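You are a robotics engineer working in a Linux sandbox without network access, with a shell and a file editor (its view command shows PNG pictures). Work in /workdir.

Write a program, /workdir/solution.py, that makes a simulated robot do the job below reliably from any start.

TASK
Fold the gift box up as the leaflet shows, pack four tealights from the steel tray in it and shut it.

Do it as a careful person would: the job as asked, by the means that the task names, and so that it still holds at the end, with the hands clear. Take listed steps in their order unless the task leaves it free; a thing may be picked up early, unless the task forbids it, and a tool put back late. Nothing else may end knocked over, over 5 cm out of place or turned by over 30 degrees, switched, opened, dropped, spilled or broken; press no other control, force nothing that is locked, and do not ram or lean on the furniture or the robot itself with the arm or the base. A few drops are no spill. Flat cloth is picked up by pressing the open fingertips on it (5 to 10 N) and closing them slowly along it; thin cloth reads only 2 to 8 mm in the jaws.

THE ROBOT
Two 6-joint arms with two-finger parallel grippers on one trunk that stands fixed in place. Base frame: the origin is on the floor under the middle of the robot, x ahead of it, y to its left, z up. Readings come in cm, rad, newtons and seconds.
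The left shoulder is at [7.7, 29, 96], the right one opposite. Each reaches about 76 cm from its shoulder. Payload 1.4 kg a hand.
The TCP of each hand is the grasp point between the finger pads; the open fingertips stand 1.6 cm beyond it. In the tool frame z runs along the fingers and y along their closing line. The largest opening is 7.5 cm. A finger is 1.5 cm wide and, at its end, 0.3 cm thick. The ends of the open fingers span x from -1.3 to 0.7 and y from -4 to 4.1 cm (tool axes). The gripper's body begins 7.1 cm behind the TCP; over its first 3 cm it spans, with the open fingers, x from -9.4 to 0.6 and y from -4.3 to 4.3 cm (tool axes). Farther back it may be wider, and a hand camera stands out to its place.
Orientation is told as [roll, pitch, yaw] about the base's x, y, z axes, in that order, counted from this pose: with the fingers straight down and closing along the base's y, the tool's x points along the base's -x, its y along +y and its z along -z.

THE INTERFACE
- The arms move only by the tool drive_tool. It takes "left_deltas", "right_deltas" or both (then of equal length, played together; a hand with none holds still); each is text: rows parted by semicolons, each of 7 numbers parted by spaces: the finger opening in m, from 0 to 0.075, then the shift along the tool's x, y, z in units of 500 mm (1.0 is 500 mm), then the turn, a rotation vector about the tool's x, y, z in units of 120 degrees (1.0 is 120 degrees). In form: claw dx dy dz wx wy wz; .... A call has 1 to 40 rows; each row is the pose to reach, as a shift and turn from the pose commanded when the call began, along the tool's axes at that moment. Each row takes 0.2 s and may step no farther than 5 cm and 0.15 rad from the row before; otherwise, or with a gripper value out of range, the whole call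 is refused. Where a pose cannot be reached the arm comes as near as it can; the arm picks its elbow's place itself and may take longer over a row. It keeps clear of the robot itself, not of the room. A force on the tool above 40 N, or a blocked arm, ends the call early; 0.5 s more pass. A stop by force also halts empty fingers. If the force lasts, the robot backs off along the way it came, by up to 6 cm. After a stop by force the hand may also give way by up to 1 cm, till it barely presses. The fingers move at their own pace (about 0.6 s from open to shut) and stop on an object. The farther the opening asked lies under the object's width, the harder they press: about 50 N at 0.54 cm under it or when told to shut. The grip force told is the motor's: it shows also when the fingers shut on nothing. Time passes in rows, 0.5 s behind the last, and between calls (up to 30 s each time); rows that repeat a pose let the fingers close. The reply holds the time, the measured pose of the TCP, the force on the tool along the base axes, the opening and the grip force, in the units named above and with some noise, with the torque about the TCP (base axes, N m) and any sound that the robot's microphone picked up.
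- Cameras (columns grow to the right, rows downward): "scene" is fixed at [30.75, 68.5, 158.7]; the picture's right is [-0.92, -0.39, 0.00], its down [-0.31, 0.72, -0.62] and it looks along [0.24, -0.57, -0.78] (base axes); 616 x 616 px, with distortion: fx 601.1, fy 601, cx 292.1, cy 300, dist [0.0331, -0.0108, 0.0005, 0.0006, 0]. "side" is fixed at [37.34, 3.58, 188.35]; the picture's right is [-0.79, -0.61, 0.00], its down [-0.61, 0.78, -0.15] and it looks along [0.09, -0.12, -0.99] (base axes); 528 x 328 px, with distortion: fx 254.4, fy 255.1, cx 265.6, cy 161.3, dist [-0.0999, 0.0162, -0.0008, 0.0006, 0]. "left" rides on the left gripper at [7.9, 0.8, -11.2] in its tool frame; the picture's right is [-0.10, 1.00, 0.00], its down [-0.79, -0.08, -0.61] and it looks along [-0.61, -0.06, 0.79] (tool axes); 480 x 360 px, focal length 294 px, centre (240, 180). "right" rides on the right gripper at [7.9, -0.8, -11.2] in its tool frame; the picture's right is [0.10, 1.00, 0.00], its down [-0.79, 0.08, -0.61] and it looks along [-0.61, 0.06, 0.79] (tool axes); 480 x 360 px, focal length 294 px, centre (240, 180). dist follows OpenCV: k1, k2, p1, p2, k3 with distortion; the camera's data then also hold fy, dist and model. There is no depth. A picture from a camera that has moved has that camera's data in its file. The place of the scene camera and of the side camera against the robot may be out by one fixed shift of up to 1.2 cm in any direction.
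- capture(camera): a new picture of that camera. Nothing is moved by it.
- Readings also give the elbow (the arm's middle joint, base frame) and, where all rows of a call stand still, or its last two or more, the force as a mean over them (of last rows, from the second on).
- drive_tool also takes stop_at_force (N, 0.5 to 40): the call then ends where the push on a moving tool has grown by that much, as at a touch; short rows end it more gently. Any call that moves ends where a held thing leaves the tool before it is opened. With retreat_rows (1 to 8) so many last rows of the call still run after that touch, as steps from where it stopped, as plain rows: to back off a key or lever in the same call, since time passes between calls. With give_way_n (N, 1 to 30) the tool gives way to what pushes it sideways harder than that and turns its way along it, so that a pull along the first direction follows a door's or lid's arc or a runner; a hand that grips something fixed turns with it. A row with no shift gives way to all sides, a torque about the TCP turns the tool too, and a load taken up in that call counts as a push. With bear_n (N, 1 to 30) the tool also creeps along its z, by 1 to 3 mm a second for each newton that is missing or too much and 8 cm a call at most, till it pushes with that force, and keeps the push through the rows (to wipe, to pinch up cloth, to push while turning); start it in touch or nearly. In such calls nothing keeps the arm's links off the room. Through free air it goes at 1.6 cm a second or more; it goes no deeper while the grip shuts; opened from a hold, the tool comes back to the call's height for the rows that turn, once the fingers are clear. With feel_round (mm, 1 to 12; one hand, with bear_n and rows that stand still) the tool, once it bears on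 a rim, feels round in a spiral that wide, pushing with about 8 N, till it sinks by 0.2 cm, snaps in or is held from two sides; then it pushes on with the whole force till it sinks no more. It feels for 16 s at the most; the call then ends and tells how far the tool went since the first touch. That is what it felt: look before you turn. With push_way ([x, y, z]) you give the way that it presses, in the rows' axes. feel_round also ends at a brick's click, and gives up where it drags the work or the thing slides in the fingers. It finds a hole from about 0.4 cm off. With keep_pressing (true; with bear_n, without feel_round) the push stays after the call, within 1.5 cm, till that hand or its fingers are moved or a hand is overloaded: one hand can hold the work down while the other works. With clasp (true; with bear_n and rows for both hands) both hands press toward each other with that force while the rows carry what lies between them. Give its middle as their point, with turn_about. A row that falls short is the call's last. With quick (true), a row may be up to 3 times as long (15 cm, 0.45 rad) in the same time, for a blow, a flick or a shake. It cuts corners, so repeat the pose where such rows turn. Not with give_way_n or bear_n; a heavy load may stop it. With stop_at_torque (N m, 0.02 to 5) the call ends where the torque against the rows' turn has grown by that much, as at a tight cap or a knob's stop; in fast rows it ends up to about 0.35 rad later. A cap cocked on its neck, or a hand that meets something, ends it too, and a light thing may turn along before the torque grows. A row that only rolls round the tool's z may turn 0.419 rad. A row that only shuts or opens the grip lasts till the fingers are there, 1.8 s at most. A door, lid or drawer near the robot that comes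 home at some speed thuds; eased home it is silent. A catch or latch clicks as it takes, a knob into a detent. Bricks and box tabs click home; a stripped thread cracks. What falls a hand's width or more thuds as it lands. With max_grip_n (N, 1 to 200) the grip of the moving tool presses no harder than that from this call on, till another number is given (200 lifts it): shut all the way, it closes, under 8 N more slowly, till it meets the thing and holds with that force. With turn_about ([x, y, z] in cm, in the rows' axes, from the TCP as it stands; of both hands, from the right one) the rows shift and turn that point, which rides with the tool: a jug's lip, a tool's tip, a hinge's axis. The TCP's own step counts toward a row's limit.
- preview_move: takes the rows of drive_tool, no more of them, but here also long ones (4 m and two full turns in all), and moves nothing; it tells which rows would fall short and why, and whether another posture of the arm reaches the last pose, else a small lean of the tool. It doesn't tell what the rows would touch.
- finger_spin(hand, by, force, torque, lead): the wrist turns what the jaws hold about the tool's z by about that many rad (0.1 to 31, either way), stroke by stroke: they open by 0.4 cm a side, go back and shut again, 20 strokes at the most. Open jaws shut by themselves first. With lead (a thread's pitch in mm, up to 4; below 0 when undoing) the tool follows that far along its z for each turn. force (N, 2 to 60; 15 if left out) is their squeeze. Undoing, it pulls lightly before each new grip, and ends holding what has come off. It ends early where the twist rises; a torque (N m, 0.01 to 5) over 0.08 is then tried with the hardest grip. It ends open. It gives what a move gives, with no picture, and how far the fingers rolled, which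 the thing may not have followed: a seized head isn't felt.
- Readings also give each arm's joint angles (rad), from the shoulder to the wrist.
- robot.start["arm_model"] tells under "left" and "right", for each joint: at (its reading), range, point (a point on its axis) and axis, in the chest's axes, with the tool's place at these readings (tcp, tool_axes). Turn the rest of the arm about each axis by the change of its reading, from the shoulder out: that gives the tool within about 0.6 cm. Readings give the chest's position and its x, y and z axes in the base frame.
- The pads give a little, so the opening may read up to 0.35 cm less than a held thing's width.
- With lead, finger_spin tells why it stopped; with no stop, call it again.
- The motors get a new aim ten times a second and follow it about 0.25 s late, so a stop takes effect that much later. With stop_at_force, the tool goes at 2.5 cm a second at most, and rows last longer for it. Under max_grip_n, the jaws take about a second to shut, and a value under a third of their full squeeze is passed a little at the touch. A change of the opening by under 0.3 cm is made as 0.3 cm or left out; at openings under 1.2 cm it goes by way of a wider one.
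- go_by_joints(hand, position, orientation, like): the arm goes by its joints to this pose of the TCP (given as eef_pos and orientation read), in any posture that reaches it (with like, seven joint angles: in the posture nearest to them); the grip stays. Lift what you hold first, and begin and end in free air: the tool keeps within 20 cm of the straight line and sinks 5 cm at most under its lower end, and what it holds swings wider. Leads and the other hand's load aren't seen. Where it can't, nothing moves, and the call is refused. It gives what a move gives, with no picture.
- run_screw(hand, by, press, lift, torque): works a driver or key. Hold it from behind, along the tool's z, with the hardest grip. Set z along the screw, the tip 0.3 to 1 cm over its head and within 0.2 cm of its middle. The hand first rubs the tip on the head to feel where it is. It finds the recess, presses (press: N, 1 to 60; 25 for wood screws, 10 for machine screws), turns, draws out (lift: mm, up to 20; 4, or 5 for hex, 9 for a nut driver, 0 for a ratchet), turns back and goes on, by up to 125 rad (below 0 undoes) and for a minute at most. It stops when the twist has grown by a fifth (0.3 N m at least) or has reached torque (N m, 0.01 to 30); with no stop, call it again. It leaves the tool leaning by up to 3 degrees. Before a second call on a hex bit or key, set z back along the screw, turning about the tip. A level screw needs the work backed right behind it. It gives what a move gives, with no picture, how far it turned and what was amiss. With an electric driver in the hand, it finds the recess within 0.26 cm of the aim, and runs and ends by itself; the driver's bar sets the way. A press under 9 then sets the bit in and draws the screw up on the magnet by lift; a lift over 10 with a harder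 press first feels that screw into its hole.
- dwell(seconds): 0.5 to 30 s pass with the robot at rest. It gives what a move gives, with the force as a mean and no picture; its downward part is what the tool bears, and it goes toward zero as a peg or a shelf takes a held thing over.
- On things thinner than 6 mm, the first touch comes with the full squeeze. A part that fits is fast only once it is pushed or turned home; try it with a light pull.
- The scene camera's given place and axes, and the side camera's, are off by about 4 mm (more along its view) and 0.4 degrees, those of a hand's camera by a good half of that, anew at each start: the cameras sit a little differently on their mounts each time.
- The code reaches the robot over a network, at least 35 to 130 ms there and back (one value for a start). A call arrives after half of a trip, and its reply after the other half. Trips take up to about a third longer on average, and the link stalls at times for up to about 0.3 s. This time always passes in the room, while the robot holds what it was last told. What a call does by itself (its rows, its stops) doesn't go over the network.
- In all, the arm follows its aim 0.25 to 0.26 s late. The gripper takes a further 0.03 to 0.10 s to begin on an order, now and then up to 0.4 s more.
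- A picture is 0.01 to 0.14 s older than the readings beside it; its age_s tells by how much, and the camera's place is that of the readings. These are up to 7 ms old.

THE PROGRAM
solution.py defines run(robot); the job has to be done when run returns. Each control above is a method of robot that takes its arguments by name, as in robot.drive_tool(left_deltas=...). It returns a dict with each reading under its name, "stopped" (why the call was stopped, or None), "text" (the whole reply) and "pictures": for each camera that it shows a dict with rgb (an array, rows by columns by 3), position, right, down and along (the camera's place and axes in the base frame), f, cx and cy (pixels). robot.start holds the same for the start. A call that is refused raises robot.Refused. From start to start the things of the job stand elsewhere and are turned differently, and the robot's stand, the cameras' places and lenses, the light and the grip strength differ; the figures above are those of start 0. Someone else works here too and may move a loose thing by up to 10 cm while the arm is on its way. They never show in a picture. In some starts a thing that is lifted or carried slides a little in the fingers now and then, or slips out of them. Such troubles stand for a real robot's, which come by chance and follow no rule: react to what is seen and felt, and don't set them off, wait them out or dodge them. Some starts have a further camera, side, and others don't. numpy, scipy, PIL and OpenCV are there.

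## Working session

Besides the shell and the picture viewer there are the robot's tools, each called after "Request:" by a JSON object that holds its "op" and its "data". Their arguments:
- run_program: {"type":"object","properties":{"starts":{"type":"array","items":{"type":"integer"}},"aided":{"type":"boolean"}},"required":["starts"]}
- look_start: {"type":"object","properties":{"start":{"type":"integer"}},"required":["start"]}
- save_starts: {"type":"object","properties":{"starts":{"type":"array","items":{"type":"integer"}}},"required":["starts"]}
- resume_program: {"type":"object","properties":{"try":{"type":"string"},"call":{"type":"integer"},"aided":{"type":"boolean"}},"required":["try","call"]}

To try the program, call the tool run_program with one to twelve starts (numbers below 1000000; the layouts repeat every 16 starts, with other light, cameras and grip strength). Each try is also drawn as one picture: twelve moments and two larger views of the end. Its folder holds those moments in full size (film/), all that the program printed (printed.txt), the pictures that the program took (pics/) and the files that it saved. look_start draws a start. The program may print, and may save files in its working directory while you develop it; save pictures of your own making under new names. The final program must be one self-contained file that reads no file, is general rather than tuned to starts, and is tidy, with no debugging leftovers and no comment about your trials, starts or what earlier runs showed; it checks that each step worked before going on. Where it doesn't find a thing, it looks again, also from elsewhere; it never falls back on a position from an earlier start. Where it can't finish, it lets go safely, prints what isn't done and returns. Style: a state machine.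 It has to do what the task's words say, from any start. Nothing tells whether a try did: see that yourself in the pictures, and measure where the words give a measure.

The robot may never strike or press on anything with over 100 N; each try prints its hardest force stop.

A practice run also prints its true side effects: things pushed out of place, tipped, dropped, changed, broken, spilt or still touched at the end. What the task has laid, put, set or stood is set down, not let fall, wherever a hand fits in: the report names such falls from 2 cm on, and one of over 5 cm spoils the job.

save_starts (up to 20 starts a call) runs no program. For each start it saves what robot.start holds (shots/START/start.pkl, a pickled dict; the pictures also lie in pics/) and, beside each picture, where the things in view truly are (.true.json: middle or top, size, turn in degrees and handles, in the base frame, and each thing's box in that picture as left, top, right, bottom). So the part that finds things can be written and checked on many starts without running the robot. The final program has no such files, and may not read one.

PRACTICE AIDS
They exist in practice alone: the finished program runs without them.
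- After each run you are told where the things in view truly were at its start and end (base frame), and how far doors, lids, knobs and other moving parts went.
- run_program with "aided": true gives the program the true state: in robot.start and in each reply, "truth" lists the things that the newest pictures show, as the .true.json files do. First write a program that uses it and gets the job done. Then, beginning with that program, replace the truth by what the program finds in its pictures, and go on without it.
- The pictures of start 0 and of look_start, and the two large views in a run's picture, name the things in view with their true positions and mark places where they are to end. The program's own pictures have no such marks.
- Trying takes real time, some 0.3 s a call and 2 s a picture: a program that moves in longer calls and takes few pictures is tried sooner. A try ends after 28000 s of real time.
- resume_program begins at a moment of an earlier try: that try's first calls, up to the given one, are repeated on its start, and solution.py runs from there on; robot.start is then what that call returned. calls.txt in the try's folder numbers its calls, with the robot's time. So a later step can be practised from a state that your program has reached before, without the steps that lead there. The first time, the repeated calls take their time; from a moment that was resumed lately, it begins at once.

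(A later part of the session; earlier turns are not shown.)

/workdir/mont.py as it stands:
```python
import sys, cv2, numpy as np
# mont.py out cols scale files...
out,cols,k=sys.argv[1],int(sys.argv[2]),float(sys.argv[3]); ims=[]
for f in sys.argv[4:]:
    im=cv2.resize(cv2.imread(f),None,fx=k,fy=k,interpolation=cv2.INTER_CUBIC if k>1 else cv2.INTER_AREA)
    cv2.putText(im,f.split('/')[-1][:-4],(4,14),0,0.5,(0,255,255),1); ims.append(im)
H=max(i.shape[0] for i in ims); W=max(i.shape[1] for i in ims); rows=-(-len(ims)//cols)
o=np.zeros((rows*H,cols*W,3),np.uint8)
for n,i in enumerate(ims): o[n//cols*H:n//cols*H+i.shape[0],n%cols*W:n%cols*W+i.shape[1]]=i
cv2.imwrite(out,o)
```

Request:
{"op": "run_program", "data": {"starts": [0,2,3,5,7,9,11,13], "aided": true}}

```text
start 0: the program ran to its end; ended at 571 s after 332 calls; force stops 1, the hardest at 40 N; side effects: gift tray was pushed out of place; picture: runs/084_start0/film.png
truly, at the start (base frame, cm): gift box middle [52.7, 27.2, 74.1], turned -170.0 degrees; tealight middle [52.4, -17.1, 75.4], turned 69.0 degrees; gift box inside top [52.7, 27.1, 74.3], turned -170.0 degrees; tealight middle [53.8, -26.0, 75.4], turned 29.0 degrees; tealight middle [44.3, -18.4, 75.4], turned 49.0 degrees; tealight middle [45.7, -27.3, 75.4], turned 9.0 degrees; gift box right back ear middle [44.3, 14.5, 74.1], turned to 0.0 degrees (shut 90.0, open 0.0); gift box right lid wing middle [47.3, 3.9, 74.1], turned to 0.0 degrees (shut 90.0, open 0.0); gift box right side middle [42.3, 25.3, 74.1], turned to 0.0 degrees (shut 90.0, open 0.0); gift box back wall middle [54.7, 16.4, 74.1], turned to -0.0 degrees (shut 90.0, open 0.0); leaflet middle [48.0, -64.4, 125.3], turned -180.0 degrees; gift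 box lid middle [56.6, 6.0, 74.1], turned to 0.0 degrees (shut 90.0, open 0.0); gift box right front ear middle [40.3, 36.4, 74.1], turned to -0.0 degrees (shut 90.0, open 0.0); gift box lid flap middle [58.5, -3.9, 74.1], turned to 0.0 degrees (shut 90.0, open 0.0); gift box front wall middle [50.7, 38.1, 74.1], turned to -0.0 degrees (shut 90.0, open 0.0); gift box left back ear middle [65.1, 18.3, 74.1], turned to 0.0 degrees (shut 90.0, open 0.0)
truly, at the end (base frame, cm): gift box middle [43.3, 6.8, 74.2], turned -180.0 degrees; tealight middle [50.7, -35.8, 75.4], turned 59.0 degrees; gift box inside top [43.3, 6.6, 74.3], turned -180.0 degrees; tealight middle [50.5, -44.8, 75.4], turned 18.0 degrees; tealight middle [42.5, -35.5, 75.4], turned 38.0 degrees; tealight middle [42.3, -44.6, 75.4], turned -2.0 degrees; gift box inner wall middle [43.2, 23.3, 74.7], turned to -1.0 degrees (shut 90.0, open 0.0); gift box wall top middle [43.2, 20.6, 74.2], turned to 11.1 degrees (shut 90.0, open 0.0); gift box front wall middle [43.2, 17.9, 74.2], turned to -0.0 degrees (shut 90.0, open 0.0); gift box right front ear middle [37.8, 15.5, 76.8], turned to 81.8 degrees (shut 90.0, open 0.0); gift box left front ear middle [48.4, 15.2, 76.5], turned to 89.7 degrees (shut 90.0, open 0.0); gift box right side middle [34.9, 6.7, 76.6], turned to 85.5 degrees (shut 90.0, open 0.0); gift box left side middle [51.4, 6.9, 76.6], turned to 91.2 degrees (shut 90.0, open 0.0); gift box lid flap middle [43.5, -24.9, 74.2], turned to 0.0 degrees (shut 90.0, open 0.0); steel tray middle [46.5, -40.1, 74.6], turned 179.0 degrees; gift box right back ear middle [34.8, -4.3, 76.5], turned to -5.1 degrees (shut 90.0, open 0.0)
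truly, parts that move: gift box right back ear turns from 90 (shut) to 0 (open) degrees: 0 at the start, -16.3 to 0 on the way, -5.1 at the end; gift box right lid wing turns from 90 (shut) to 0 (open) degrees: 0 at the start, 0 to 0 on the way, 0 at the end; gift box right side turns from 90 (shut) to 0 (open) degrees: 0 at the start, 0 to 143.4 on the way, 85.5 at the end; gift box back wall turns from 90 (shut) to 0 (open) degrees: -0 at the start, -0.1 to 0.3 on the way, 0 at the end; gift box lid turns from 90 (shut) to 0 (open) degrees: 0 at the start, -0.1 to 0.1 on the way, -0.1 at the end; gift box right front ear turns from 90 (shut) to 0 (open) degrees: -0 at the start, -16 to 143.7 on the way, 81.8 at the end; gift box lid flap turns from 90 (shut) to 0 (open) degrees: 0 at the start, 0 to 0 on the way, 0 at the end; gift box front wall turns from 90 (shut) to 0 (open) degrees: -0 at the start, -0 to 0.2 on the way, -0 at the end

start 2: the program ran to its end; ended at 426 s after 270 calls; force stops 0; side effects: gift tray was pushed out of place; gift is still touched; picture: runs/084_start2/film.png
truly, at the start (base frame, cm): gift box middle [32.5, 18.7, 74.1], turned 6.0 degrees; tealight middle [30.2, -35.4, 75.4], turned 116.0 degrees; gift box inside top [32.5, 18.9, 74.3], turned 6.0 degrees; tealight middle [38.9, -37.6, 75.4], turned 76.0 degrees; tealight middle [40.9, -29.6, 75.4], turned 96.0 degrees; tealight middle [32.2, -27.4, 75.4], turned 136.0 degrees; steel tray middle [35.5, -32.5, 74.6], turned -104.0 degrees; gift box inner wall middle [34.3, 2.3, 74.1], turned to 0.0 degrees (shut 90.0, open 0.0); gift box left front ear middle [23.3, 6.4, 74.1], turned to -0.0 degrees (shut 90.0, open 0.0); gift box wall top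 middle [34.0, 5.0, 74.1], turned to -0.0 degrees (shut 90.0, open 0.0); gift box front wall middle [33.7, 7.7, 74.1], turned to -0.0 degrees (shut 90.0, open 0.0); gift box left side middle [22.0, 17.6, 74.1], turned to -0.0 degrees (shut 90.0, open 0.0); gift box right front ear middle [44.3, 8.7, 74.1], turned to -0.0 degrees (shut 90.0, open 0.0); gift box right side middle [43.0, 19.9, 74.1], turned to 0.0 degrees (shut 90.0, open 0.0); leaflet middle [61.3, 8.7, 87.3], turned -106.0 degrees; gift box left back ear middle [20.8, 28.5, 74.1], turned to 0.0 degrees (shut 90.0, open 0.0)
truly, at the end (base frame, cm): gift box middle [36.3, -5.3, 74.1], turned -3.0 degrees; tealight middle [34.5, -34.9, 75.4], turned 147.0 degrees; gift box inside top [36.3, -5.2, 74.3], turned -3.0 degrees; tealight middle [43.7, -35.2, 75.4], turned 110.0 degrees; tealight middle [43.3, -43.1, 75.4], turned 89.0 degrees; tealight middle [34.3, -42.8, 75.4], turned 128.0 degrees; gift box back wall middle [36.9, 5.7, 74.1], turned to 0.0 degrees (shut 90.0, open 0.0); gift box left back ear middle [28.2, 6.2, 76.5], turned to -9.2 degrees (shut 90.0, open 0.0); gift box left side middle [28.0, -4.8, 76.6], turned to 86.3 degrees (shut 90.0, open 0.0); gift box inner wall middle [35.6, -16.5, 80.9], turned to 1.5 degrees (shut 90.0, open 0.0); gift box wall top middle [35.6, -16.9, 78.2], turned to 47.4 degrees (shut 90.0, open 0.0); gift box front wall middle [35.7, -15.5, 76.0], turned to 51.0 degrees (shut 90.0, open 0.0); gift box right back ear middle [45.7, 5.1, 76.5], turned to -11.7 degrees (shut 90.0, open 0.0); gift box left front ear middle [30.4, -13.6, 76.7], turned to 84.3 degrees (shut 90.0, open 0.0); gift box right front ear middle [41.1, -14.0, 76.7], turned to 88.7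 degrees (shut 90.0, open 0.0); gift box right side middle [44.5, -5.8, 76.6], turned to 88.0 degrees (shut 90.0, open 0.0)
truly, parts that move: gift box inner wall turns from 90 (shut) to 0 (open) degrees: 0 at the start, -1.3 to 13.8 on the way, 1.5 at the end; gift box left front ear turns from 90 (shut) to 0 (open) degrees: -0 at the start, -27.2 to 146.9 on the way, 84.3 at the end; gift box wall top turns from 90 (shut) to 0 (open) degrees: -0 at the start, -0 to 86.7 on the way, 47.4 at the end; gift box front wall turns from 90 (shut) to 0 (open) degrees: -0 at the start, -0.1 to 90.7 on the way, 51 at the end; gift box left side turns from 90 (shut) to 0 (open) degrees: -0 at the start, -0 to 148.1 on the way, 86.3 at the end; gift box right front ear turns from 90 (shut) to 0 (open) degrees: -0 at the start, -30.8 to 157 on the way, 88.7 at the end; gift box right side turns from 90 (shut) to 0 (open) degrees: 0 at the start, 0 to 149.4 on the way, 88 at the end; gift box left back ear turns from 90 (shut) to 0 (open) degrees: 0 at the start, -27.5 to 1.3 on the way, -9.2 at the end

start 3: the program ran to its end; ended at 437 s after 263 calls; force stops 0; side effects: gift tray was pushed out of place; picture: runs/084_start3/film.png
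truly, at the start (base frame, cm): gift box middle [32.5, 29.7, 74.1], turned 166.0 degrees; tealight middle [37.1, -18.6, 75.4], turned 175.0 degrees; gift box inside top [32.5, 29.6, 74.3], turned 166.0 degrees; tealight middle [33.2, -26.7, 75.4], turned -145.0 degrees; tealight middle [40.6, -30.2, 75.4], turned -165.0 degrees; tealight middle [44.5, -22.1, 75.4], turned 155.0 degrees; steel tray middle [38.8, -24.4, 74.6], turned -25.0 degrees; gift box lid middle [27.3, 8.7, 74.1], turned to -0.0 degrees (shut 90.0, open 0.0); gift box left lid wing middle [36.5, 6.1, 74.1], turned to 0.0 degrees (shut 90.0, open 0.0); gift box back wall middle [29.9, 19.0, 74.1], turned to -0.0 degrees (shut 90.0, open 0.0); gift box left back ear middle [40.1, 16.5, 74.1], turned to 0.0 degrees (shut 90.0, open 0.0); gift box lid flap middle [24.9, -1.0, 74.1], turned to 0.0 degrees (shut 90.0, open 0.0); gift box right lid wing middle [18.0, 10.7, 74.1], turned to 0.0 degrees (shut 90.0, open 0.0); gift box right back ear middle [19.6, 21.6, 74.1], turned to 0.0 degrees (shut 90.0, open 0.0); gift box left side middle [42.8, 27.2, 74.1], turned to -0.0 degrees (shut 90.0, open 0.0); gift box right side middle [22.3, 32.3, 74.1], turned to -0.0 degrees (shut 90.0, open 0.0)
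truly, at the end (base frame, cm): gift box middle [36.7, 7.7, 74.2], turned -179.0 degrees; tealight middle [35.0, -35.7, 75.4], turned -160.0 degrees; gift box inside top [36.7, 7.5, 74.3], turned -179.0 degrees; tealight middle [34.9, -44.7, 75.4], turned -120.0 degrees; tealight middle [43.1, -44.8, 75.4], turned -140.0 degrees; tealight middle [43.2, -35.8, 75.4], turned 179.0 degrees; gift box inner wall middle [36.3, 24.1, 74.6], turned to -0.9 degrees (shut 90.0, open 0.0); gift box wall top middle [36.4, 21.5, 74.2], turned to 8.7 degrees (shut 90.0, open 0.0); gift box front wall middle [36.5, 18.7, 74.2], turned to -0.0 degrees (shut 90.0, open 0.0); gift box right front ear middle [31.1, 16.2, 76.8], turned to 84.2 degrees (shut 90.0, open 0.0); gift box left front ear middle [41.9, 16.4, 76.7], turned to 84.3 degrees (shut 90.0, open 0.0); gift box right side middle [28.4, 7.5, 76.6], turned to 85.3 degrees (shut 90.0, open 0.0); gift box left side middle [45.0, 7.9, 76.6], turned to 87.5 degrees (shut 90.0, open 0.0); steel tray middle [39.0, -40.2, 74.6], turned 0.0 degrees; gift box lid flap middle [37.5, -24.0, 74.2], turned to 0.0 degrees (shut 90.0, open 0.0); gift box right back ear middle [27.8, -3.4, 76.5], turned to -18.9 degrees (shut 90.0, open 0.0)
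truly, parts that move: gift box lid turns from 90 (shut) to 0 (open) degrees: -0 at the start, -0 to -0 on the way, -0 at the end; gift box left lid wing turns from 90 (shut) to 0 (open) degrees: 0 at the start, 0 to 0.1 on the way, 0.1 at the end; gift box back wall turns from 90 (shut) to 0 (open) degrees: -0 at the start, -0.1 to 1.2 on the way, 0 at the end; gift box left back ear turns from 90 (shut) to 0 (open) degrees: 0 at the start, -28.2 to 0 on the way, -9.5 at the end; gift box lid flap turns from 90 (shut) to 0 (open) degrees: 0 at the start, 0 to 0 on the way, 0 at the end; gift box right lid wing turns from 90 (shut) to 0 (open) degrees: 0 at the start, 0 to 0.2 on the way, 0.2 at the end; gift box right back ear turns from 90 (shut) to 0 (open) degrees: 0 at the start, -41.5 to 1 on the way, -18.9 at the end; gift box left side turns from 90 (shut) to 0 (open) degrees: -0 at the start, -0 to 148.6 on the way, 87.5 at the end

start 5: the program ran to its end; ended at 366 s after 236 calls; force stops 0; side effects: gift tray was pushed out of place; gift is still touched; picture: runs/084_start5/film.png
truly, at the start (base frame, cm): gift box middle [29.9, 38.0, 74.1], turned -162.0 degrees; tealight middle [34.6, -19.3, 75.4], turned 21.0 degrees; gift box inside top [29.9, 37.8, 74.3], turned -162.0 degrees; tealight middle [42.3, -16.4, 75.4], turned 41.0 degrees; tealight middle [39.1, -8.0, 75.4], turned 81.0 degrees; tealight middle [31.4, -10.9, 75.4], turned 61.0 degrees; steel tray middle [36.9, -13.6, 74.6], turned -159.0 degrees; gift box lid flap middle [39.9, 7.9, 74.1], turned to 0.0 degrees (shut 90.0, open 0.0); gift box right lid wing middle [27.8, 14.2, 74.1], turned to 0.0 degrees (shut 90.0, open 0.0); gift box right back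 ear middle [23.4, 24.2, 74.1], turned to 0.0 degrees (shut 90.0, open 0.0); gift box back wall middle [33.4, 27.5, 74.1], turned to -0.0 degrees (shut 90.0, open 0.0); gift box lid middle [36.7, 17.5, 74.1], turned to 0.0 degrees (shut 90.0, open 0.0); gift box right side middle [19.9, 34.7, 74.1], turned to 0.0 degrees (shut 90.0, open 0.0); gift box left lid wing middle [45.9, 20.2, 74.1], turned to 0.0 degrees (shut 90.0, open 0.0); gift box left back ear middle [43.4, 30.9, 74.1], turned to 0.0 degrees (shut 90.0, open 0.0); gift box left side middle [39.9, 41.4, 74.1], turned to 0.0 degrees (shut 90.0, open 0.0)
truly, at the end (base frame, cm): gift box middle [37.5, 5.9, 74.1], turned -179.0 degrees; tealight middle [34.8, -44.9, 75.4], turned -1.0 degrees; gift box inside top [37.5, 5.7, 74.3], turned -179.0 degrees; tealight middle [43.0, -45.1, 75.4], turned 19.0 degrees; tealight middle [43.2, -36.1, 75.4], turned 59.0 degrees; tealight middle [34.9, -36.0, 75.4], turned 39.0 degrees; gift box back wall middle [37.6, -5.2, 74.2], turned to 0.0 degrees (shut 90.0, open 0.0); gift box right back ear middle [28.8, -5.2, 76.5], turned to -10.7 degrees (shut 90.0, open 0.0); gift box right side middle [29.2, 5.8, 76.6], turned to 87.0 degrees (shut 90.0, open 0.0); gift box left side middle [46.3, 6.0, 76.5], turned to 74.4 degrees (shut 90.0, open 0.0); gift box left back ear middle [47.0, -4.9, 76.3], turned to -13.7 degrees (shut 90.0, open 0.0); gift box right front ear middle [32.0, 14.4, 76.7], turned to 84.6 degrees (shut 90.0, open 0.0); gift box left front ear middle [43.3, 14.4, 77.2], turned to 88.7 degrees (shut 90.0, open 0.0); gift box lid middle [37.7, -15.7, 74.2], turned to -0.0 degrees (shut 90.0, open 0.0); gift box right lid wing middle [28.1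, -16.1, 74.2], turned to 0.4 degrees (shut 90.0, open 0.0); gift box front wall middle [37.3, 17.0, 74.2], turned to 0.0 degrees (shut 90.0, open 0.0)
truly, parts that move: gift box lid flap turns from 90 (shut) to 0 (open) degrees: 0 at the start, 0 to 0 on the way, 0 at the end; gift box right lid wing turns from 90 (shut) to 0 (open) degrees: 0 at the start, 0 to 0.4 on the way, 0.4 at the end; gift box right back ear turns from 90 (shut) to 0 (open) degrees: 0 at the start, -29.7 to 0.6 on the way, -10.7 at the end; gift box back wall turns from 90 (shut) to 0 (open) degrees: -0 at the start, -0.2 to 1.6 on the way, 0 at the end; gift box lid turns from 90 (shut) to 0 (open) degrees: 0 at the start, 0 to 0.1 on the way, -0 at the end; gift box right side turns from 90 (shut) to 0 (open) degrees: 0 at the start, 0 to 149 on the way, 87 at the end; gift box left lid wing turns from 90 (shut) to 0 (open) degrees: 0 at the start, 0 to 0.1 on the way, 0.1 at the end; gift box left back ear turns from 90 (shut) to 0 (open) degrees: 0 at the start, -32.6 to 0.4 on the way, -13.7 at the end

start 7: the program ran to its end; ended at 827 s after 473 calls; force stops 1, the hardest at 40 N; side effects: gift tray was pushed out of place; picture: runs/084_start7/film.png
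truly, at the start (base frame, cm): gift box middle [43.5, 22.7, 74.1], turned 177.0 degrees; tealight middle [51.2, -23.4, 75.4], turned 113.0 degrees; gift box inside top [43.5, 22.5, 74.3], turned 177.0 degrees; tealight middle [58.4, -28.9, 75.4], turned 73.0 degrees; tealight middle [53.4, -35.4, 75.4], turned 53.0 degrees; tealight middle [46.2, -29.9, 75.4], turned 93.0 degrees; gift box right lid wing middle [33.0, 1.2, 74.1], turned to 0.0 degrees (shut 90.0, open 0.0); gift box right back ear middle [32.5, 12.1, 74.1], turned to 0.0 degrees (shut 90.0, open 0.0); gift box lid middle [42.6, 1.1, 74.1], turned to 0.0 degrees (shut 90.0, open 0.0); gift box back wall middle [43.0, 11.6, 74.1], turned to -0.0 degrees (shut 90.0, open 0.0); gift box lid flap middle [42.1, -9.0, 74.1], turned to 0.0 degrees (shut 90.0, open 0.0); gift box right side middle [33.0, 23.1, 74.1], turned to 0.0 degrees (shut 90.0, open 0.0); gift box left lid wing middle [52.1, 0.3, 74.1], turned to 0.0 degrees (shut 90.0, open 0.0); gift box left back ear middle [53.6, 11.2, 74.1], turned to 0.0 degrees (shut 90.0, open 0.0); leaflet middle [48.0, -69.4, 125.3], turned -180.0 degrees; gift box right front ear middle [33.5, 34.4, 74.1], turned to -0.0 degrees (shut 90.0, open 0.0)
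truly, at the end (base frame, cm): gift box middle [37.0, 8.5, 74.2], turned -179.0 degrees; tealight middle [41.2, -34.8, 75.4], turned 149.0 degrees; gift box inside top [37.0, 8.4, 74.3], turned -179.0 degrees; tealight middle [50.2, -35.0, 75.4], turned 109.0 degrees; tealight middle [49.9, -43.2, 75.4], turned 89.0 degrees; tealight middle [40.9, -43.0, 75.4], turned 129.0 degrees; gift box inner wall middle [36.8, 25.1, 74.3], turned to -0.8 degrees (shut 90.0, open 0.0); gift box wall top middle [36.9, 22.4, 74.2], turned to 3.8 degrees (shut 90.0, open 0.0); gift box front wall middle [36.9, 19.6, 74.2], turned to -0.0 degrees (shut 90.0, open 0.0); gift box right front ear middle [27.1, 19.1, 76.6], turned to -36.9 degrees (shut 90.0, open 0.0); gift box left front ear middle [42.1, 17.1, 76.5], turned to 85.9 degrees (shut 90.0, open 0.0); gift box right side middle [29.0, 8.5, 76.6], turned to 92.0 degrees (shut 90.0, open 0.0); gift box left side middle [45.1, 8.6, 76.6], turned to 91.9 degrees (shut 90.0, open 0.0); gift box lid flap middle [37.4, -23.2, 74.2], turned to 0.1 degrees (shut 90.0, open 0.0); steel tray middle [45.6, -39.0, 74.6], turned -91.0 degrees; gift box right back ear middle [27.4, -2.0, 76.6], turned to -37.3 degrees (shut 90.0, open 0.0)
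truly, parts that move: gift box right lid wing turns from 90 (shut) to 0 (open) degrees: 0 at the start, 0 to 0 on the way, 0 at the end; gift box right back ear turns from 90 (shut) to 0 (open) degrees: 0 at the start, -74.7 to 0 on the way, -37.3 at the end; gift box lid turns from 90 (shut) to 0 (open) degrees: 0 at the start, -0.1 to 0.1 on the way, -0 at the end; gift box back wall turns from 90 (shut) to 0 (open) degrees: -0 at the start, -1.7 to 2.5 on the way, 0 at the end; gift box lid flap turns from 90 (shut) to 0 (open) degrees: 0 at the start, 0 to 0.1 on the way, 0.1 at the end; gift box right side turns from 90 (shut) to 0 (open) degrees: 0 at the start, 0 to 159.9 on the way, 92 at the end; gift box left lid wing turns from 90 (shut) to 0 (open) degrees: 0 at the start, 0 to 0.9 on the way, 0.8 at the end; gift box left back ear turns from 90 (shut) to 0 (open) degrees: 0 at the start, -77.6 to 0.1 on the way, -41.6 at the end

start 9: the program ran to its end; ended at 446 s after 261 calls; force stops 0; side effects: gift on the floor; gift tray was pushed out of place; picture: runs/084_start9/film.png
truly, at the start (base frame, cm): gift box middle [48.7, 22.9, 74.1], turned 172.0 degrees; tealight middle [51.0, -31.9, 75.4], turned 115.0 degrees; gift box inside top [48.6, 22.7, 74.3], turned 172.0 degrees; tealight middle [61.8, -26.3, 75.4], turned 95.0 degrees; tealight middle [59.7, -34.2, 75.4], turned 75.0 degrees; tealight middle [53.1, -24.0, 75.4], turned 135.0 degrees; gift box right lid wing middle [36.0, 2.5, 74.1], turned to 0.0 degrees (shut 90.0, open 0.0); gift box right back ear middle [36.6, 13.5, 74.1], turned to 0.0 degrees (shut 90.0, open 0.0); gift box right side middle [38.2, 24.4, 74.1], turned to 0.0 degrees (shut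 90.0, open 0.0); gift box lid middle [45.5, 1.5, 74.1], turned to -0.0 degrees (shut 90.0, open 0.0); gift box back wall middle [47.1, 11.9, 74.1], turned to -0.0 degrees (shut 90.0, open 0.0); gift box lid flap middle [44.1, -8.5, 74.1], turned to 0.0 degrees (shut 90.0, open 0.0); gift box left lid wing middle [54.9, -0.2, 74.1], turned to 0.0 degrees (shut 90.0, open 0.0); gift box right front ear middle [39.8, 35.5, 74.1], turned to -0.0 degrees (shut 90.0, open 0.0); gift box left back ear middle [57.5, 10.4, 74.1], turned to 0.0 degrees (shut 90.0, open 0.0); leaflet middle [53.0, -69.4, 125.3], turned -180.0 degrees
truly, at the end (base frame, cm): gift box middle [55.3, 10.7, 2.8], turned 108.0 degrees; tealight middle [42.1, -43.2, 75.4], turned 130.0 degrees; gift box inside top [55.1, 10.7, 2.9], turned 108.0 degrees; tealight middle [51.0, -34.9, 75.4], turned 110.0 degrees; tealight middle [51.1, -43.1, 75.4], turned 90.0 degrees; tealight middle [42.0, -35.0, 75.4], turned 151.0 degrees; steel tray middle [46.6, -39.0, 74.6], turned -89.0 degrees
truly, parts that move: gift box right lid wing turns from 90 (shut) to 0 (open) degrees: 0 at the start, 0 to 0 on the way, 0 at the end; gift box right back ear turns from 90 (shut) to 0 (open) degrees: 0 at the start, -23.2 to 0 on the way, -7.6 at the end; gift box right side turns from 90 (shut) to 0 (open) degrees: 0 at the start, 0 to 146.6 on the way, 95.7 at the end; gift box lid turns from 90 (shut) to 0 (open) degrees: -0 at the start, -0 to 0.2 on the way, 0.2 at the end; gift box back wall turns from 90 (shut) to 0 (open) degrees: -0 at the start, -1.6 to 2.1 on the way, -0 at the end; gift box lid flap turns from 90 (shut) to 0 (open) degrees: 0 at the start, 0 to 0 on the way, 0 at the end; gift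 box left lid wing turns from 90 (shut) to 0 (open) degrees: 0 at the start, 0 to 1 on the way, 0.9 at the end; gift box right front ear turns from 90 (shut) to 0 (open) degrees: -0 at the start, -22.9 to 0.2 on the way, -7.3 at the end

start 11: the program ran to its end; ended at 256 s after 162 calls; force stops 0; side effects: gift tray was pushed out of place; picture: runs/084_start11/film.png
truly, at the start (base frame, cm): gift box middle [43.1, 37.1, 74.1], turned 164.0 degrees; tealight middle [35.3, -7.2, 75.4], turned -141.0 degrees; gift box inside top [43.1, 37.0, 74.3], turned 164.0 degrees; tealight middle [28.9, -12.4, 75.4], turned -121.0 degrees; tealight middle [34.6, -19.4, 75.4], turned -81.0 degrees; tealight middle [41.0, -14.2, 75.4], turned -101.0 degrees; gift box lid middle [37.3, 16.3, 74.1], turned to 0.0 degrees (shut 90.0, open 0.0); gift box right lid wing middle [28.0, 18.6, 74.1], turned to 0.0 degrees (shut 90.0, open 0.0); steel tray middle [35.0, -13.3, 74.6], turned 39.0 degrees; gift box back wall middle [40.1, 26.5, 74.1], turned to -0.0 degrees (shut 90.0, open 0.0); gift box right back ear middle [30.0, 29.4, 74.1], turned to 0.0 degrees (shut 90.0, open 0.0); gift box lid flap middle [34.6, 6.6, 74.1], turned to 0.0 degrees (shut 90.0, open 0.0); gift box left lid wing middle [46.4, 13.4, 74.1], turned to 0.0 degrees (shut 90.0, open 0.0); gift box left back ear middle [50.3, 23.7, 74.1], turned to 0.0 degrees (shut 90.0, open 0.0); gift box right side middle [33.0, 40.0, 74.1], turned to 0.0 degrees (shut 90.0, open 0.0); gift box left side middle [53.3, 34.3, 74.1], turned to 0.0 degrees (shut 90.0, open 0.0)
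truly, at the end (base frame, cm): gift box middle [35.4, 21.2, 74.2], turned 175.0 degrees; tealight middle [43.7, -35.8, 75.4], turned 180.0 degrees; gift box inside top [35.4, 21.0, 74.3], turned 175.0 degrees; tealight middle [35.5, -35.8, 75.4], turned -160.0 degrees; tealight middle [35.5, -44.8, 75.4], turned -120.0 degrees; tealight middle [43.7, -44.8, 75.4], turned -140.0 degrees; gift box right side middle [26.2, 22.0, 76.3], turned to 64.2 degrees (shut 90.0, open 0.0); gift box right back ear middle [25.3, 11.0, 76.3], turned to 0.0 degrees (shut 90.0, open 0.0); gift box back wall middle [34.4, 10.1, 74.2], turned to 0.0 degrees (shut 90.0, open 0.0); gift box right front ear middle [27.2, 33.2, 76.3], turned to 0.0 degrees (shut 90.0, open 0.0); gift box front wall middle [36.4, 32.2, 74.2], turned to 0.2 degrees (shut 90.0, open 0.0); gift box left side middle [43.4, 20.5, 76.6], turned to 93.2 degrees (shut 90.0, open 0.0); gift box right lid wing middle [23.9, 0.2, 74.2], turned to 0.7 degrees (shut 90.0, open 0.0); gift box wall top middle [36.6, 34.9, 74.2], turned to 0.1 degrees (shut 90.0, open 0.0); gift box left back ear middle [44.0, 9.8, 76.6], turned to -34.9 degrees (shut 90.0, open 0.0); gift box lid middle [33.5, -0.4, 74.2], turned to -0.0 degrees (shut 90.0, open 0.0)
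truly, parts that move: gift box lid turns from 90 (shut) to 0 (open) degrees: 0 at the start, 0 to 0 on the way, -0 at the end; gift box right lid wing turns from 90 (shut) to 0 (open) degrees: 0 at the start, 0 to 0.7 on the way, 0.7 at the end; gift box back wall turns from 90 (shut) to 0 (open) degrees: -0 at the start, -0.3 to 0.7 on the way, 0 at the end; gift box right back ear turns from 90 (shut) to 0 (open) degrees: 0 at the start, 0 to 0 on the way, 0 at the end; gift box lid flap turns from 90 (shut) to 0 (open) degrees: 0 at the start, 0 to 0 on the way, 0 at the end; gift box left lid wing turns from 90 (shut) to 0 (open) degrees: 0 at the start, 0 to 0.1 on the way, 0 at the end; gift box left back ear turns from 90 (shut) to 0 (open) degrees: 0 at the start, -70.7 to 0.6 on the way, -34.9 at the end; gift box right side turns from 90 (shut) to 0 (open) degrees: 0 at the start, 0 to 118.2 on the way, 64.2 at the end

start 13: the program ran to its end; ended at 453 s after 285 calls; force stops 1, the hardest at 40 N; side effects: gift tray was pushed out of place; picture: runs/084_start13/film.png
truly, at the start (base frame, cm): gift box middle [47.4, 37.1, 74.1], turned 19.0 degrees; tealight middle [54.9, -5.4, 75.4], turned 42.0 degrees; gift box inside top [47.4, 37.3, 74.3], turned 19.0 degrees; tealight middle [44.3, -11.3, 75.4], turned -18.0 degrees; tealight middle [47.1, -2.8, 75.4], turned 22.0 degrees; tealight middle [52.1, -13.9, 75.4], turned 2.0 degrees; leaflet middle [43.0, -59.4, 125.3], turned -180.0 degrees; gift box left front ear middle [41.1, 23.0, 74.1], turned to -0.0 degrees (shut 90.0, open 0.0); gift box left side middle [37.4, 33.7, 74.1], turned to 0.0 degrees (shut 90.0, open 0.0); gift box inner wall middle [52.8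, 21.5, 74.1], turned to 0.0 degrees (shut 90.0, open 0.0); gift box wall top middle [51.9, 24.0, 74.1], turned to -0.0 degrees (shut 90.0, open 0.0); gift box front wall middle [51.0, 26.6, 74.1], turned to -0.0 degrees (shut 90.0, open 0.0); gift box left back ear middle [33.9, 44.1, 74.1], turned to 0.0 degrees (shut 90.0, open 0.0); steel tray middle [49.6, -8.4, 74.6], turned 162.0 degrees; gift box right front ear middle [61.1, 29.9, 74.1], turned to -0.0 degrees (shut 90.0, open 0.0)
truly, at the end (base frame, cm): gift box middle [37.6, -5.7, 74.2], turned -2.0 degrees; tealight middle [48.9, -35.5, 75.4], turned 59.0 degrees; gift box inside top [37.6, -5.5, 74.3], turned -2.0 degrees; tealight middle [40.7, -44.4, 75.4], turned -1.0 degrees; tealight middle [40.7, -35.4, 75.4], turned 39.0 degrees; tealight middle [48.9, -44.4, 75.4], turned 19.0 degrees; gift box inner wall middle [37.0, -22.1, 74.8], turned to -0.7 degrees (shut 90.0, open 0.0); gift box wall top middle [37.1, -19.5, 74.2], turned to 13.1 degrees (shut 90.0, open 0.0); gift box front wall middle [37.2, -16.8, 74.2], turned to -0.0 degrees (shut 90.0, open 0.0); gift box left front ear middle [31.8, -14.0, 76.8], turned to 86.3 degrees (shut 90.0, open 0.0); gift box right front ear middle [42.6, -14.5, 76.7], turned to 84.8 degrees (shut 90.0, open 0.0); steel tray middle [44.6, -39.9, 74.6], turned 179.0 degrees; gift box left side middle [29.2, -5.4, 76.6], turned to 84.3 degrees (shut 90.0, open 0.0); gift box right side middle [45.8, -6.0, 76.6], turned to 88.0 degrees (shut 90.0, open 0.0); gift box lid flap middle [38.7, 26.0, 74.2], turned to 0.1 degrees (shut 90.0, open 0.0); gift box back wall middle [38.0, 5.4, 74.1], turned to 0.0 degrees (shut 90.0, open 0.0)
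truly, parts that move: gift box left front ear turns from 90 (shut) to 0 (open) degrees: -0 at the start, -24.2 to 152.6 on the way, 86.3 at the end; gift box left side turns from 90 (shut) to 0 (open) degrees: 0 at the start, 0 to 147 on the way, 84.3 at the end; gift box inner wall turns from 90 (shut) to 0 (open) degrees: 0 at the start, -1.3 to 13.9 on the way, -0.7 at the end; gift box wall top turns from 90 (shut) to 0 (open) degrees: -0 at the start, -0 to 34.2 on the way, 13.1 at the end; gift box front wall turns from 90 (shut) to 0 (open) degrees: -0 at the start, -0 to 0.2 on the way, -0 at the end; gift box left back ear turns from 90 (shut) to 0 (open) degrees: 0 at the start, -24.5 to 0 on the way, -7.5 at the end; gift box right front ear turns from 90 (shut) to 0 (open) degrees: -0 at the start, -30.2 to 148.9 on the way, 84.8 at the end; gift box back wall turns from 90 (shut) to 0 (open) degrees: -0 at the start, -0.3 to 0.8 on the way, 0 at the end
```

```bash
cd /workdir; python sm.py 084
```

```text
## 084_start0
first_side@27 44:s+=5(6) 53:s+=12(12) 62:s+=17(16) 72:s+=60(59)
far_side@72 109!F 113:s-=26(0)* 125:lid=-5(-0?),s-=2(0) 134:s-=34(19)* 147:s-=82(81) 152!B !!Stopped r17 arm was blocked (hand on something o in raise_far_side/raise_side/fold_up
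far_side@154 170:lid=-1(-0?),fe-=-0(-10)*,be-=-1(-10)* 180:s-=91(91),fe-=-0(-27)*,be-=-1(-27)*
near_side@180 184:be-=-1(-27)* 191:be-=-1(-27)* 194:fe-=-0(-27)*,be-=-1(-27)* 197:fe-=-0(-27)*,be-=-1(-27)* 205:s+=81(82),fe-=-0(-26)*,be-=-1(-27)* 213:fe-=-0(-26)*,be-=-1(-27)*
front_ears@213 218:fe-=-26(-26?),be-=-1(-27)* 222:fe+=-4(-5),be-=-1(-27)* 237:fe+=81(82),be-=-1(-27)* 240:be-=-1(-27)* 254:s-=84(79),fe-=89(90),be-=-1(-27)* 264:be+=-5(-5),be-=-0(-27)*
front_wall@264 270:be-=-0(-27)* 280:rim=6(3),be-=-0(-27)*
front_wall@280 284:be-=-0(-27)* 293:rim=1(4),be-=-0(-27)*
front_wall@293 297:be-=-0(-27)* 306:be-=-0(-27)*
front_wall@306 310:be-=-0(-27)* 319:rim=9(9),s+=85(86),s-=89(91),be-=-0(-27)*
front_wall@319 323:be-=-0(-27)* 332:be-=-0(-27)* ENOUGH in raise_front_wall
  END raise_front_wall call 332 t 571 real 866
## 084_start2
first_side@26 42:s+=10(17)* 51:s+=27(30) 63:s+=80(79)
near_side@88 92:fe+=-1(-12)*,be+=-0(-12)* 99:fe+=-1(-12)*,be+=-0(-12)* 103:fe+=-1(-12)*,be+=-0(-12)*,be-=4(1) 106:fe+=-1(-12)*,be+=-0(-12)* 115:fe+=-1(-12)*,be+=-0(-12)*,s-=15(15) 127:fe+=-1(-12)*,be+=-0(-12)*,s-=69(67) 135:fe+=-1(-12)*,be+=-0(-12)*,s-=85(86),fe-=1(-9)*,be-=2(-9)*
front_ears@135 140:fe+=-12(-12?),be+=-3(-12)*,fe-=1(-9)*,be-=2(-9)* 144:be+=-3(-12)*,fe-=-9(-9?),be-=2(-9)* 158:s+=77(72),fe+=92(89),be+=-3(-12)*,be-=2(-9)* 161:be+=-3(-12)*,be-=2(-9)* 177:be+=-3(-12)*,fe-=82(84),be-=-0(-9)* 187:s+=79(88)*,be+=-9(-12),be-=-1(-9)*
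front_wall@187 193:be-=-1(-9)* 202:s+=84(88),fe+=88(89),be-=-1(-9)*
front_wall@202 206:be-=-1(-9)* 215:rim=8(7),be-=-1(-9)*
front_wall@215 219:be-=-1(-9)* 228:be-=-1(-9)*
front_wall@228 232:be-=-1(-9)* 241:be-=-1(-9)*
front_wall@241 246:rim=13(12?),be-=-1(-9)* 250:be-=-1(-9)* 270:fr=54(51),rim=23(47)*,in=26(2)*,be-=-1(-9)* ENOUGH in raise_front_wall
  END raise_front_wall call 270 t 426 real 697
## 084_start3
first_side@27 44:s-=5(6) 53:s-=18(22) 65:s-=80(80)
near_side@90 94:fe-=-1(-10)* 102:s-=80(84),fe-=-1(-10)*,be-=-8(-10) 105:fl=-8(0?),fe-=-1(-10)* 108:fe-=-1(-10)* 117:s+=16(16),fe-=-1(-10)* 129:s+=69(71),fe-=-1(-10)* 138:fl=-4(0?),s+=84(86),fe+=0(-8)*,be+=2(-8)*,fe-=-1(-10)* 146:fe+=0(-19)*,be+=2(-19)*,fe-=-1(-10)*
front_ears@146 151:fe+=0(-19)*,be+=2(-19)*,fe-=-10(-10?) 155:fe+=-0(-19)*,be+=2(-19)* 170:fe+=84(85),be+=2(-19)* 173:be+=2(-19)* 187:be+=2(-19)*,s-=74(71),fe-=84(84) 197:lid=-5(-0),be+=2(-19)*,s-=82(88)
front_wall@197 203:be+=2(-19)* 212:be+=2(-19)*
front_wall@212 216:be+=2(-19)* 226:be+=2(-19)*
front_wall@226 230:be+=2(-19)* 237:be+=2(-19)*,s-=86(88)
front_wall@237 241:be+=2(-19)* 250:rim=8(6),be+=2(-19)*
front_wall@250 254:be+=2(-19)* 263:be+=2(-19)* ENOUGH in raise_front_wall
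  END raise_front_wall call 263 t 437 real 681
## 084_start5
first_side@27 50:s-=16(19) 62:s-=78(78)
far_side@62 71:fl=-5(0?) 74:fl=-0(0?) 82!B !!Stopped r17 arm was blocked (hand on something o in raise_far_side/raise_side/fold_up
far_side@84 100:s-=82(82) 110:s-=88(89),fe-=-1(-13)*,be-=1(-14)*
near_side@110 114:fe-=-1(-13)*,be-=1(-14)* 122:fe-=-1(-13)*,be-=1(-14)* 125:fe-=-1(-13)*,be-=2(-14)* 128:fe-=-1(-13)*,be-=2(-14)* 133!S 134!S 137:s+=13(12),fe-=-1(-13)*,be-=2(-14)* 141!S 142!S 145:fe-=-1(-13)*,be-=2(-14)* 154:s+=22(23),fe-=-1(-13)*,be-=2(-14)* 166:s+=72(72),fe-=-1(-13)*,be-=2(-14)* 176:s+=85(87),fe+=-0(-10)*,be+=0(-11)*,fe-=-1(-13)*,be-=2(-14)*
front_ears@176 181:fe+=-0(-10)*,be+=0(-11)*,fe-=-13(-13?),be-=2(-14)* 185:fe+=-10(-10),be+=0(-11)*,be-=2(-14)* 201:s+=80(81),fe+=84(85),be+=0(-11)*,be-=2(-14)* 204:be+=0(-11)*,be-=2(-14)* 218:be+=2(-11)*,s-=76(74),fe-=88(89),be-=2(-14)* 228:be+=-7(-11),be-=1(-14)* 230!B !!Stopped stopped (right hand): arm was blocked (hand on something outside); commanded pose is now measured one  231!? 232!S 233!B !!Stopped r2 arm was blocked (hand on other a in recover/let_go/rise 236!B !!Stopped r2 arm was blocked (hand on other a in recover/let_go/rise
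  END fold_front_ears call 236 t 366 real 604
## 084_start7
first_side@26 33:fl=-7(0?) 38!F 42:s+=4(0) 51:s+=14(14) 63:s+=68(68)
far_side@63 75:fl=-1(0?) 89:s-=12(18) 125:w-=-4(1?) 144:s-=25(32)* !!Failed side- does not stay up in raise_far_side/raise_side/fold_up
far_side@146 152:s-=29(32) 165:s-=78(80),w-=0(1) 175:s-=78(87)*,fe-=-0(-10)*,be-=0(-11)* 185:s-=96(96),fe-=-0(-42)*,be-=0(-42)*
near_side@185 189:be-=0(-42)* 197:be-=0(-42)* 200:fl=-7(0?),fe-=-0(-42)*,be-=-0(-42)* 203:fe-=-0(-42)*,be-=-1(-42)* 211:fl=-11(0?),s+=-0(86)*,fe+=0(-8)*,be+=1(-8)*,fe-=-0(-42)*,be-=-1(-42)* 220:s+=13(86)*,fe+=0(-8)*,be+=1(-8)*,fe-=-0(-42)*,be-=-0(-42)* 227:s+=15(85)*,fe+=0(-8)*,be+=1(-8)*,fe-=-0(-42)*,be-=-0(-42)* 233:s+=29(85)*,fe+=0(-8)*,be+=1(-8)*,fe-=-0(-42)*,be-=-0(-42)* 244:s+=82(86),fe+=0(-8)*,be+=-4(-8),fe-=-0(-42)*,be-=-0(-42)* 252:s+=5(94)*,fe+=0(-38)*,be+=-2(-38)*,s-=91(96),fe-=-0(-42)*,be-=0(-42)* !!Failed side+ does not stay up in raise_near_side/raise_side/fold_up
near_side@254 257:fl=-15(0?),s+=6(94)*,fe+=0(-38)*,be+=-1(-38)*,fe-=-0(-42)*,be-=-2(-42)* 260:s+=7(94)*,fe+=0(-38)*,be+=-1(-38)*,s-=89(96)*,fe-=-0(-42)*,be-=-2(-42)* 269:s+=7(94)*,fe+=0(-37)*,be+=-2(-38)*,s-=89(96)*,fe-=-0(-42)*,be-=-2(-42)* 278:s+=23(94)*,fe+=0(-37)*,be+=-2(-38)*,s-=89(96)*,fe-=-0(-42)*,be-=-2(-42)* 286:s+=25(94)*,fe+=0(-37)*,be+=-1(-38)*,s-=89(96)*,fe-=-0(-42)*,be-=-2(-42)* 298:s+=27(91)*,fe+=0(-37)*,be+=-1(-37)*,s-=88(95)*,fe-=-0(-42)*,be-=-2(-42)* 310:s+=30(90)*,fe+=0(-37)*,be+=-0(-37)*,s-=87(95)*,fe-=-0(-42)*,be-=-2(-42)* 322:s+=87(89),fe+=0(-37)*,be+=-0(-37)*,s-=87(95)*,fe-=-0(-41)*,be-=-2(-42)*
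front_ears@322 327:fr=5(1),fe+=0(-37)*,be+=-0(-37)*,be-=-2(-42)* 331:fe+=2(-37)*,be+=-0(-37)*,be-=-2(-42)* 347:fr=1(1),fe+=0(-37)*,be+=-0(-37)*,s-=94(95),fe-=-41(-41?),be-=-2(-42)* 362:s+=81(81),fe+=53(-37)*,be+=-0(-37)*,be-=-2(-42)* 376:fe+=104(-37)*,be+=-0(-37)*,be-=-2(-42)* 379:be+=-0(-37)*,be-=-2(-42)* 395:fe+=104(-37)*,be+=-0(-37)*,fe-=85(86),be-=-2(-42)* 405:s+=-0(92)*,fe+=105(-37)*,be+=1(-37)*,be-=-2(-42)*
front_wall@405 411:fl=-14(0)*,s+=1(92)*,fe+=104(-37)*,be+=0(-37)*,s-=87(85) 421:rim=5(2),in=-5(-1),fl=-14(0)*,s+=0(92)*,fe+=104(-37)*,be+=0(-37)*,be-=-2(-42)*
front_wall@421 425:s+=0(92)*,fe+=104(-37)*,be+=0(-37)*,be-=-2(-42)* 434:fr=-3(-0),fl=-14(0)*,s+=0(92)*,fe+=104(-37)*,be+=0(-37)*,be-=-2(-42)*
front_wall@434 438:fl=-14(0)*,s+=0(92)*,fe+=104(-37)*,be+=0(-37)* 447:fl=-14(0)*,s+=0(92)*,fe+=104(-37)*,be+=-0(-37)*,be-=-2(-42)*
front_wall@447 451:fl=-14(0)*,s+=1(92)*,fe+=104(-37)*,be+=-0(-37)* 460:fl=-14(0)*,s+=0(92)*,fe+=104(-37)*,be+=-0(-37)*,be-=-1(-42)*
front_wall@460 464:fl=-14(0)*,s+=1(92)*,fe+=104(-37)*,be+=-0(-37)* 473:fl=-14(0)*,s+=0(92)*,fe+=104(-37)*,be+=-0(-37)*,be-=-1(-42)* ENOUGH in raise_front_wall
  END raise_front_wall call 473 t 827 real 1247
## 084_start9
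first_side@27 43:s+=10(8) 51:s+=18(15) 62:s+=66(65)
far_side@62 88:s-=9(21)* 142:s-=22(27) !!Failed side- does not stay up in raise_far_side/raise_side/fold_up
far_side@144 162:s-=80(80) 167!B !!Stopped r17 arm was blocked (hand on something o in raise_far_side/raise_side/fold_up
near_side@185 189:be-=-4(-11)* 197:be-=-10(-11) 200:fe-=-2(-11)* 203:fe-=-2(-11)* 211:s+=25(85)*,fe+=-0(-7)*,be+=0(-8)*,fe-=-2(-11)* 223:s+=25(85)*,fe+=-0(-7)*,be+=0(-8)*,fe-=-2(-11)* 235:s+=24(85)*,fe+=-0(-7)*,be+=0(-8)*,fe-=-2(-11)* 238!? 241:LOST !!Lost box is not where it was in raise_near_side/raise_side/fold_up !!Lost box is not to be seen in recover/survey
  END raise_near_side call 261 t 446 real 727
## 084_start11
first_side@27 43:s+=15(13) 55:s+=67(68)
far_side@55 91:s-=12(11) 100:s-=26(29) 106!B !!Stopped r16 arm was blocked; commanded pose  in raise_far_side/raise_side/fold_up
far_side@108 111:s-=69(69) 124:s-=83(86),fe-=-0(-9)*,be-=1(-10)* 133:s-=90(93),fe-=-0(-35)*,be-=1(-35)*
near_side@133 137:be-=1(-35)* 138!S 139!S 140!S 142!S !!Stopped out of reach in raise_near_side/work_at/carry
near_side@144 147:be-=1(-35)* 148!S 149!S 150!S 152!S !!Stopped out of reach in raise_near_side/work_at/carry
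near_side@154 157:be-=1(-35)* 158!S 159!S 160!S 162!S !!Stopped out of reach in raise_near_side/work_at/carry
  END raise_near_side call 162 t 256 real 384
## 084_start13
first_side@27 43:s-=9(9) 51:s-=15(16) 54!F !!Stopped r11 force on tool passed its limit a in raise_first_side/raise_side/fold_up
first_side@56 74:s-=31(30) 84:s-=63(62)
far_side@84 108:s+=15(20) 120:s+=78(80) 130:s+=85(88),fe+=-0(-11)*,be+=-0(-12)*
near_side@130 134:fe+=-9(-11),be+=0(-12)* 141:be+=-0(-12)* 145:be+=2(-12)* 148:be+=2(-12)* 156:be+=2(-12)*,s-=85(85),fe-=-0(-7)*,be-=-5(-8)
front_ears@156 161:be+=2(-12)*,fe-=-0(-7)* 165:be+=2(-12)*,fe-=-7(-7?) 179:s+=75(73),fe+=84(85),be+=2(-10)* 182:be+=2(-10)* 198:be+=2(-10)*,fe-=86(87) 208:s+=80(88)*,be+=-4(-10)* 219:s+=80(88)*
front_wall@219 225:s+=80(88)* 233:rim=7(4)
front_wall@272 276:rim=12(11) ENOUGH in raise_front_wall
  END raise_front_wall call 285 t 452 real 721
```

```bash
cd /workdir; cat t_see.py; python mont.py v/m.png 1 1 runs/084_start7/looks/211.jpg runs/084_start9/looks/211.jpg runs/084_start7/looks/405.jpg; grep -E "^\[(211|405)\]" runs/084_start{7,9}/log.txt | cut -c1-120
```

```text
"""Replay saved looks: t_see.py [-d] files"""
import dev; from dev import *
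def load(f):
    d=pickle.load(open(f,'rb')); b=Belief(d['belief']['chains']); b.__dict__.update(d['belief']); pad(b); d['views']=[View(*m) for m in d.get('more',[])]+[View(d['name'],d['picture'],d['joints'],d['gaps'])]; return d,b,d['views'][-1]
if __name__=='__main__':
    files=[a for a in sys.argv[1:] if a[0]!='-']; bad=0; errs=[]; t0=time.process_time(); nf=0
    for f in files:
        d,b,v=load(f); dev.FITS.clear(); before=b.angles; G=list(b.guesses[0]); ok=b.see(*d['views']); best=max(dev.FITS,key=lambda f:f[0]-.6*f[1]); nf+=len(dev.FITS)
        line=compare(b,d['now'],d['box'],{h:(a if h not in G else 999) for h,a in before.items()},lambda h:h in d['fresh'])
        errs+=[b.angles[h]-d['now'][h] for h in G if h in d['fresh'] and h not in('rim','inner')]
        flag='*' in line or not ok; bad+=flag
        tag=f.split('start')[1].replace('/looks/','_')[:-4]
        if flag or '-a' in sys.argv: print(f[5:8],tag,d['where'].split('/')[-2],d['name'][:2],'%d/%d x%d'%(*best,len(dev.FITS)),'' if ok else 'LOST',line)
        if '-d' in sys.argv: cv2.imwrite('v/see_%s.png'%tag,np.hstack([draw(b,v) for v in d['views']]))
    print(len(files),'looks',bad,'flagged; angle rms %.1f'%np.sqrt(np.mean(np.square(errs or [0]))),'fits',nf,'cpu %.0f'%(time.process_time()-t0))
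runs/084_start7/log.txt:[211] fold_up le 276/248 x14 box -0.0 -0.5 -0 z0.1 | fl=-11~1(0?) s+=-0~8(86)* fe+=0~9(-8)* be+=
runs/084_start7/log.txt:[405] right_wall le 138/171 x12 box -0.2 0.1 -1 z0.1 | s+=-0~2(92)* fe+=105~3(-37)* be+=1~4(-37)
runs/084_start9/log.txt:[211] fold_up le 281/239 x14 box 0.5 -0.3 -0 z0.2 | s+=25~8(85)* fe+=-0~4(-7)* be+=0~4(-8)* fe-=
```

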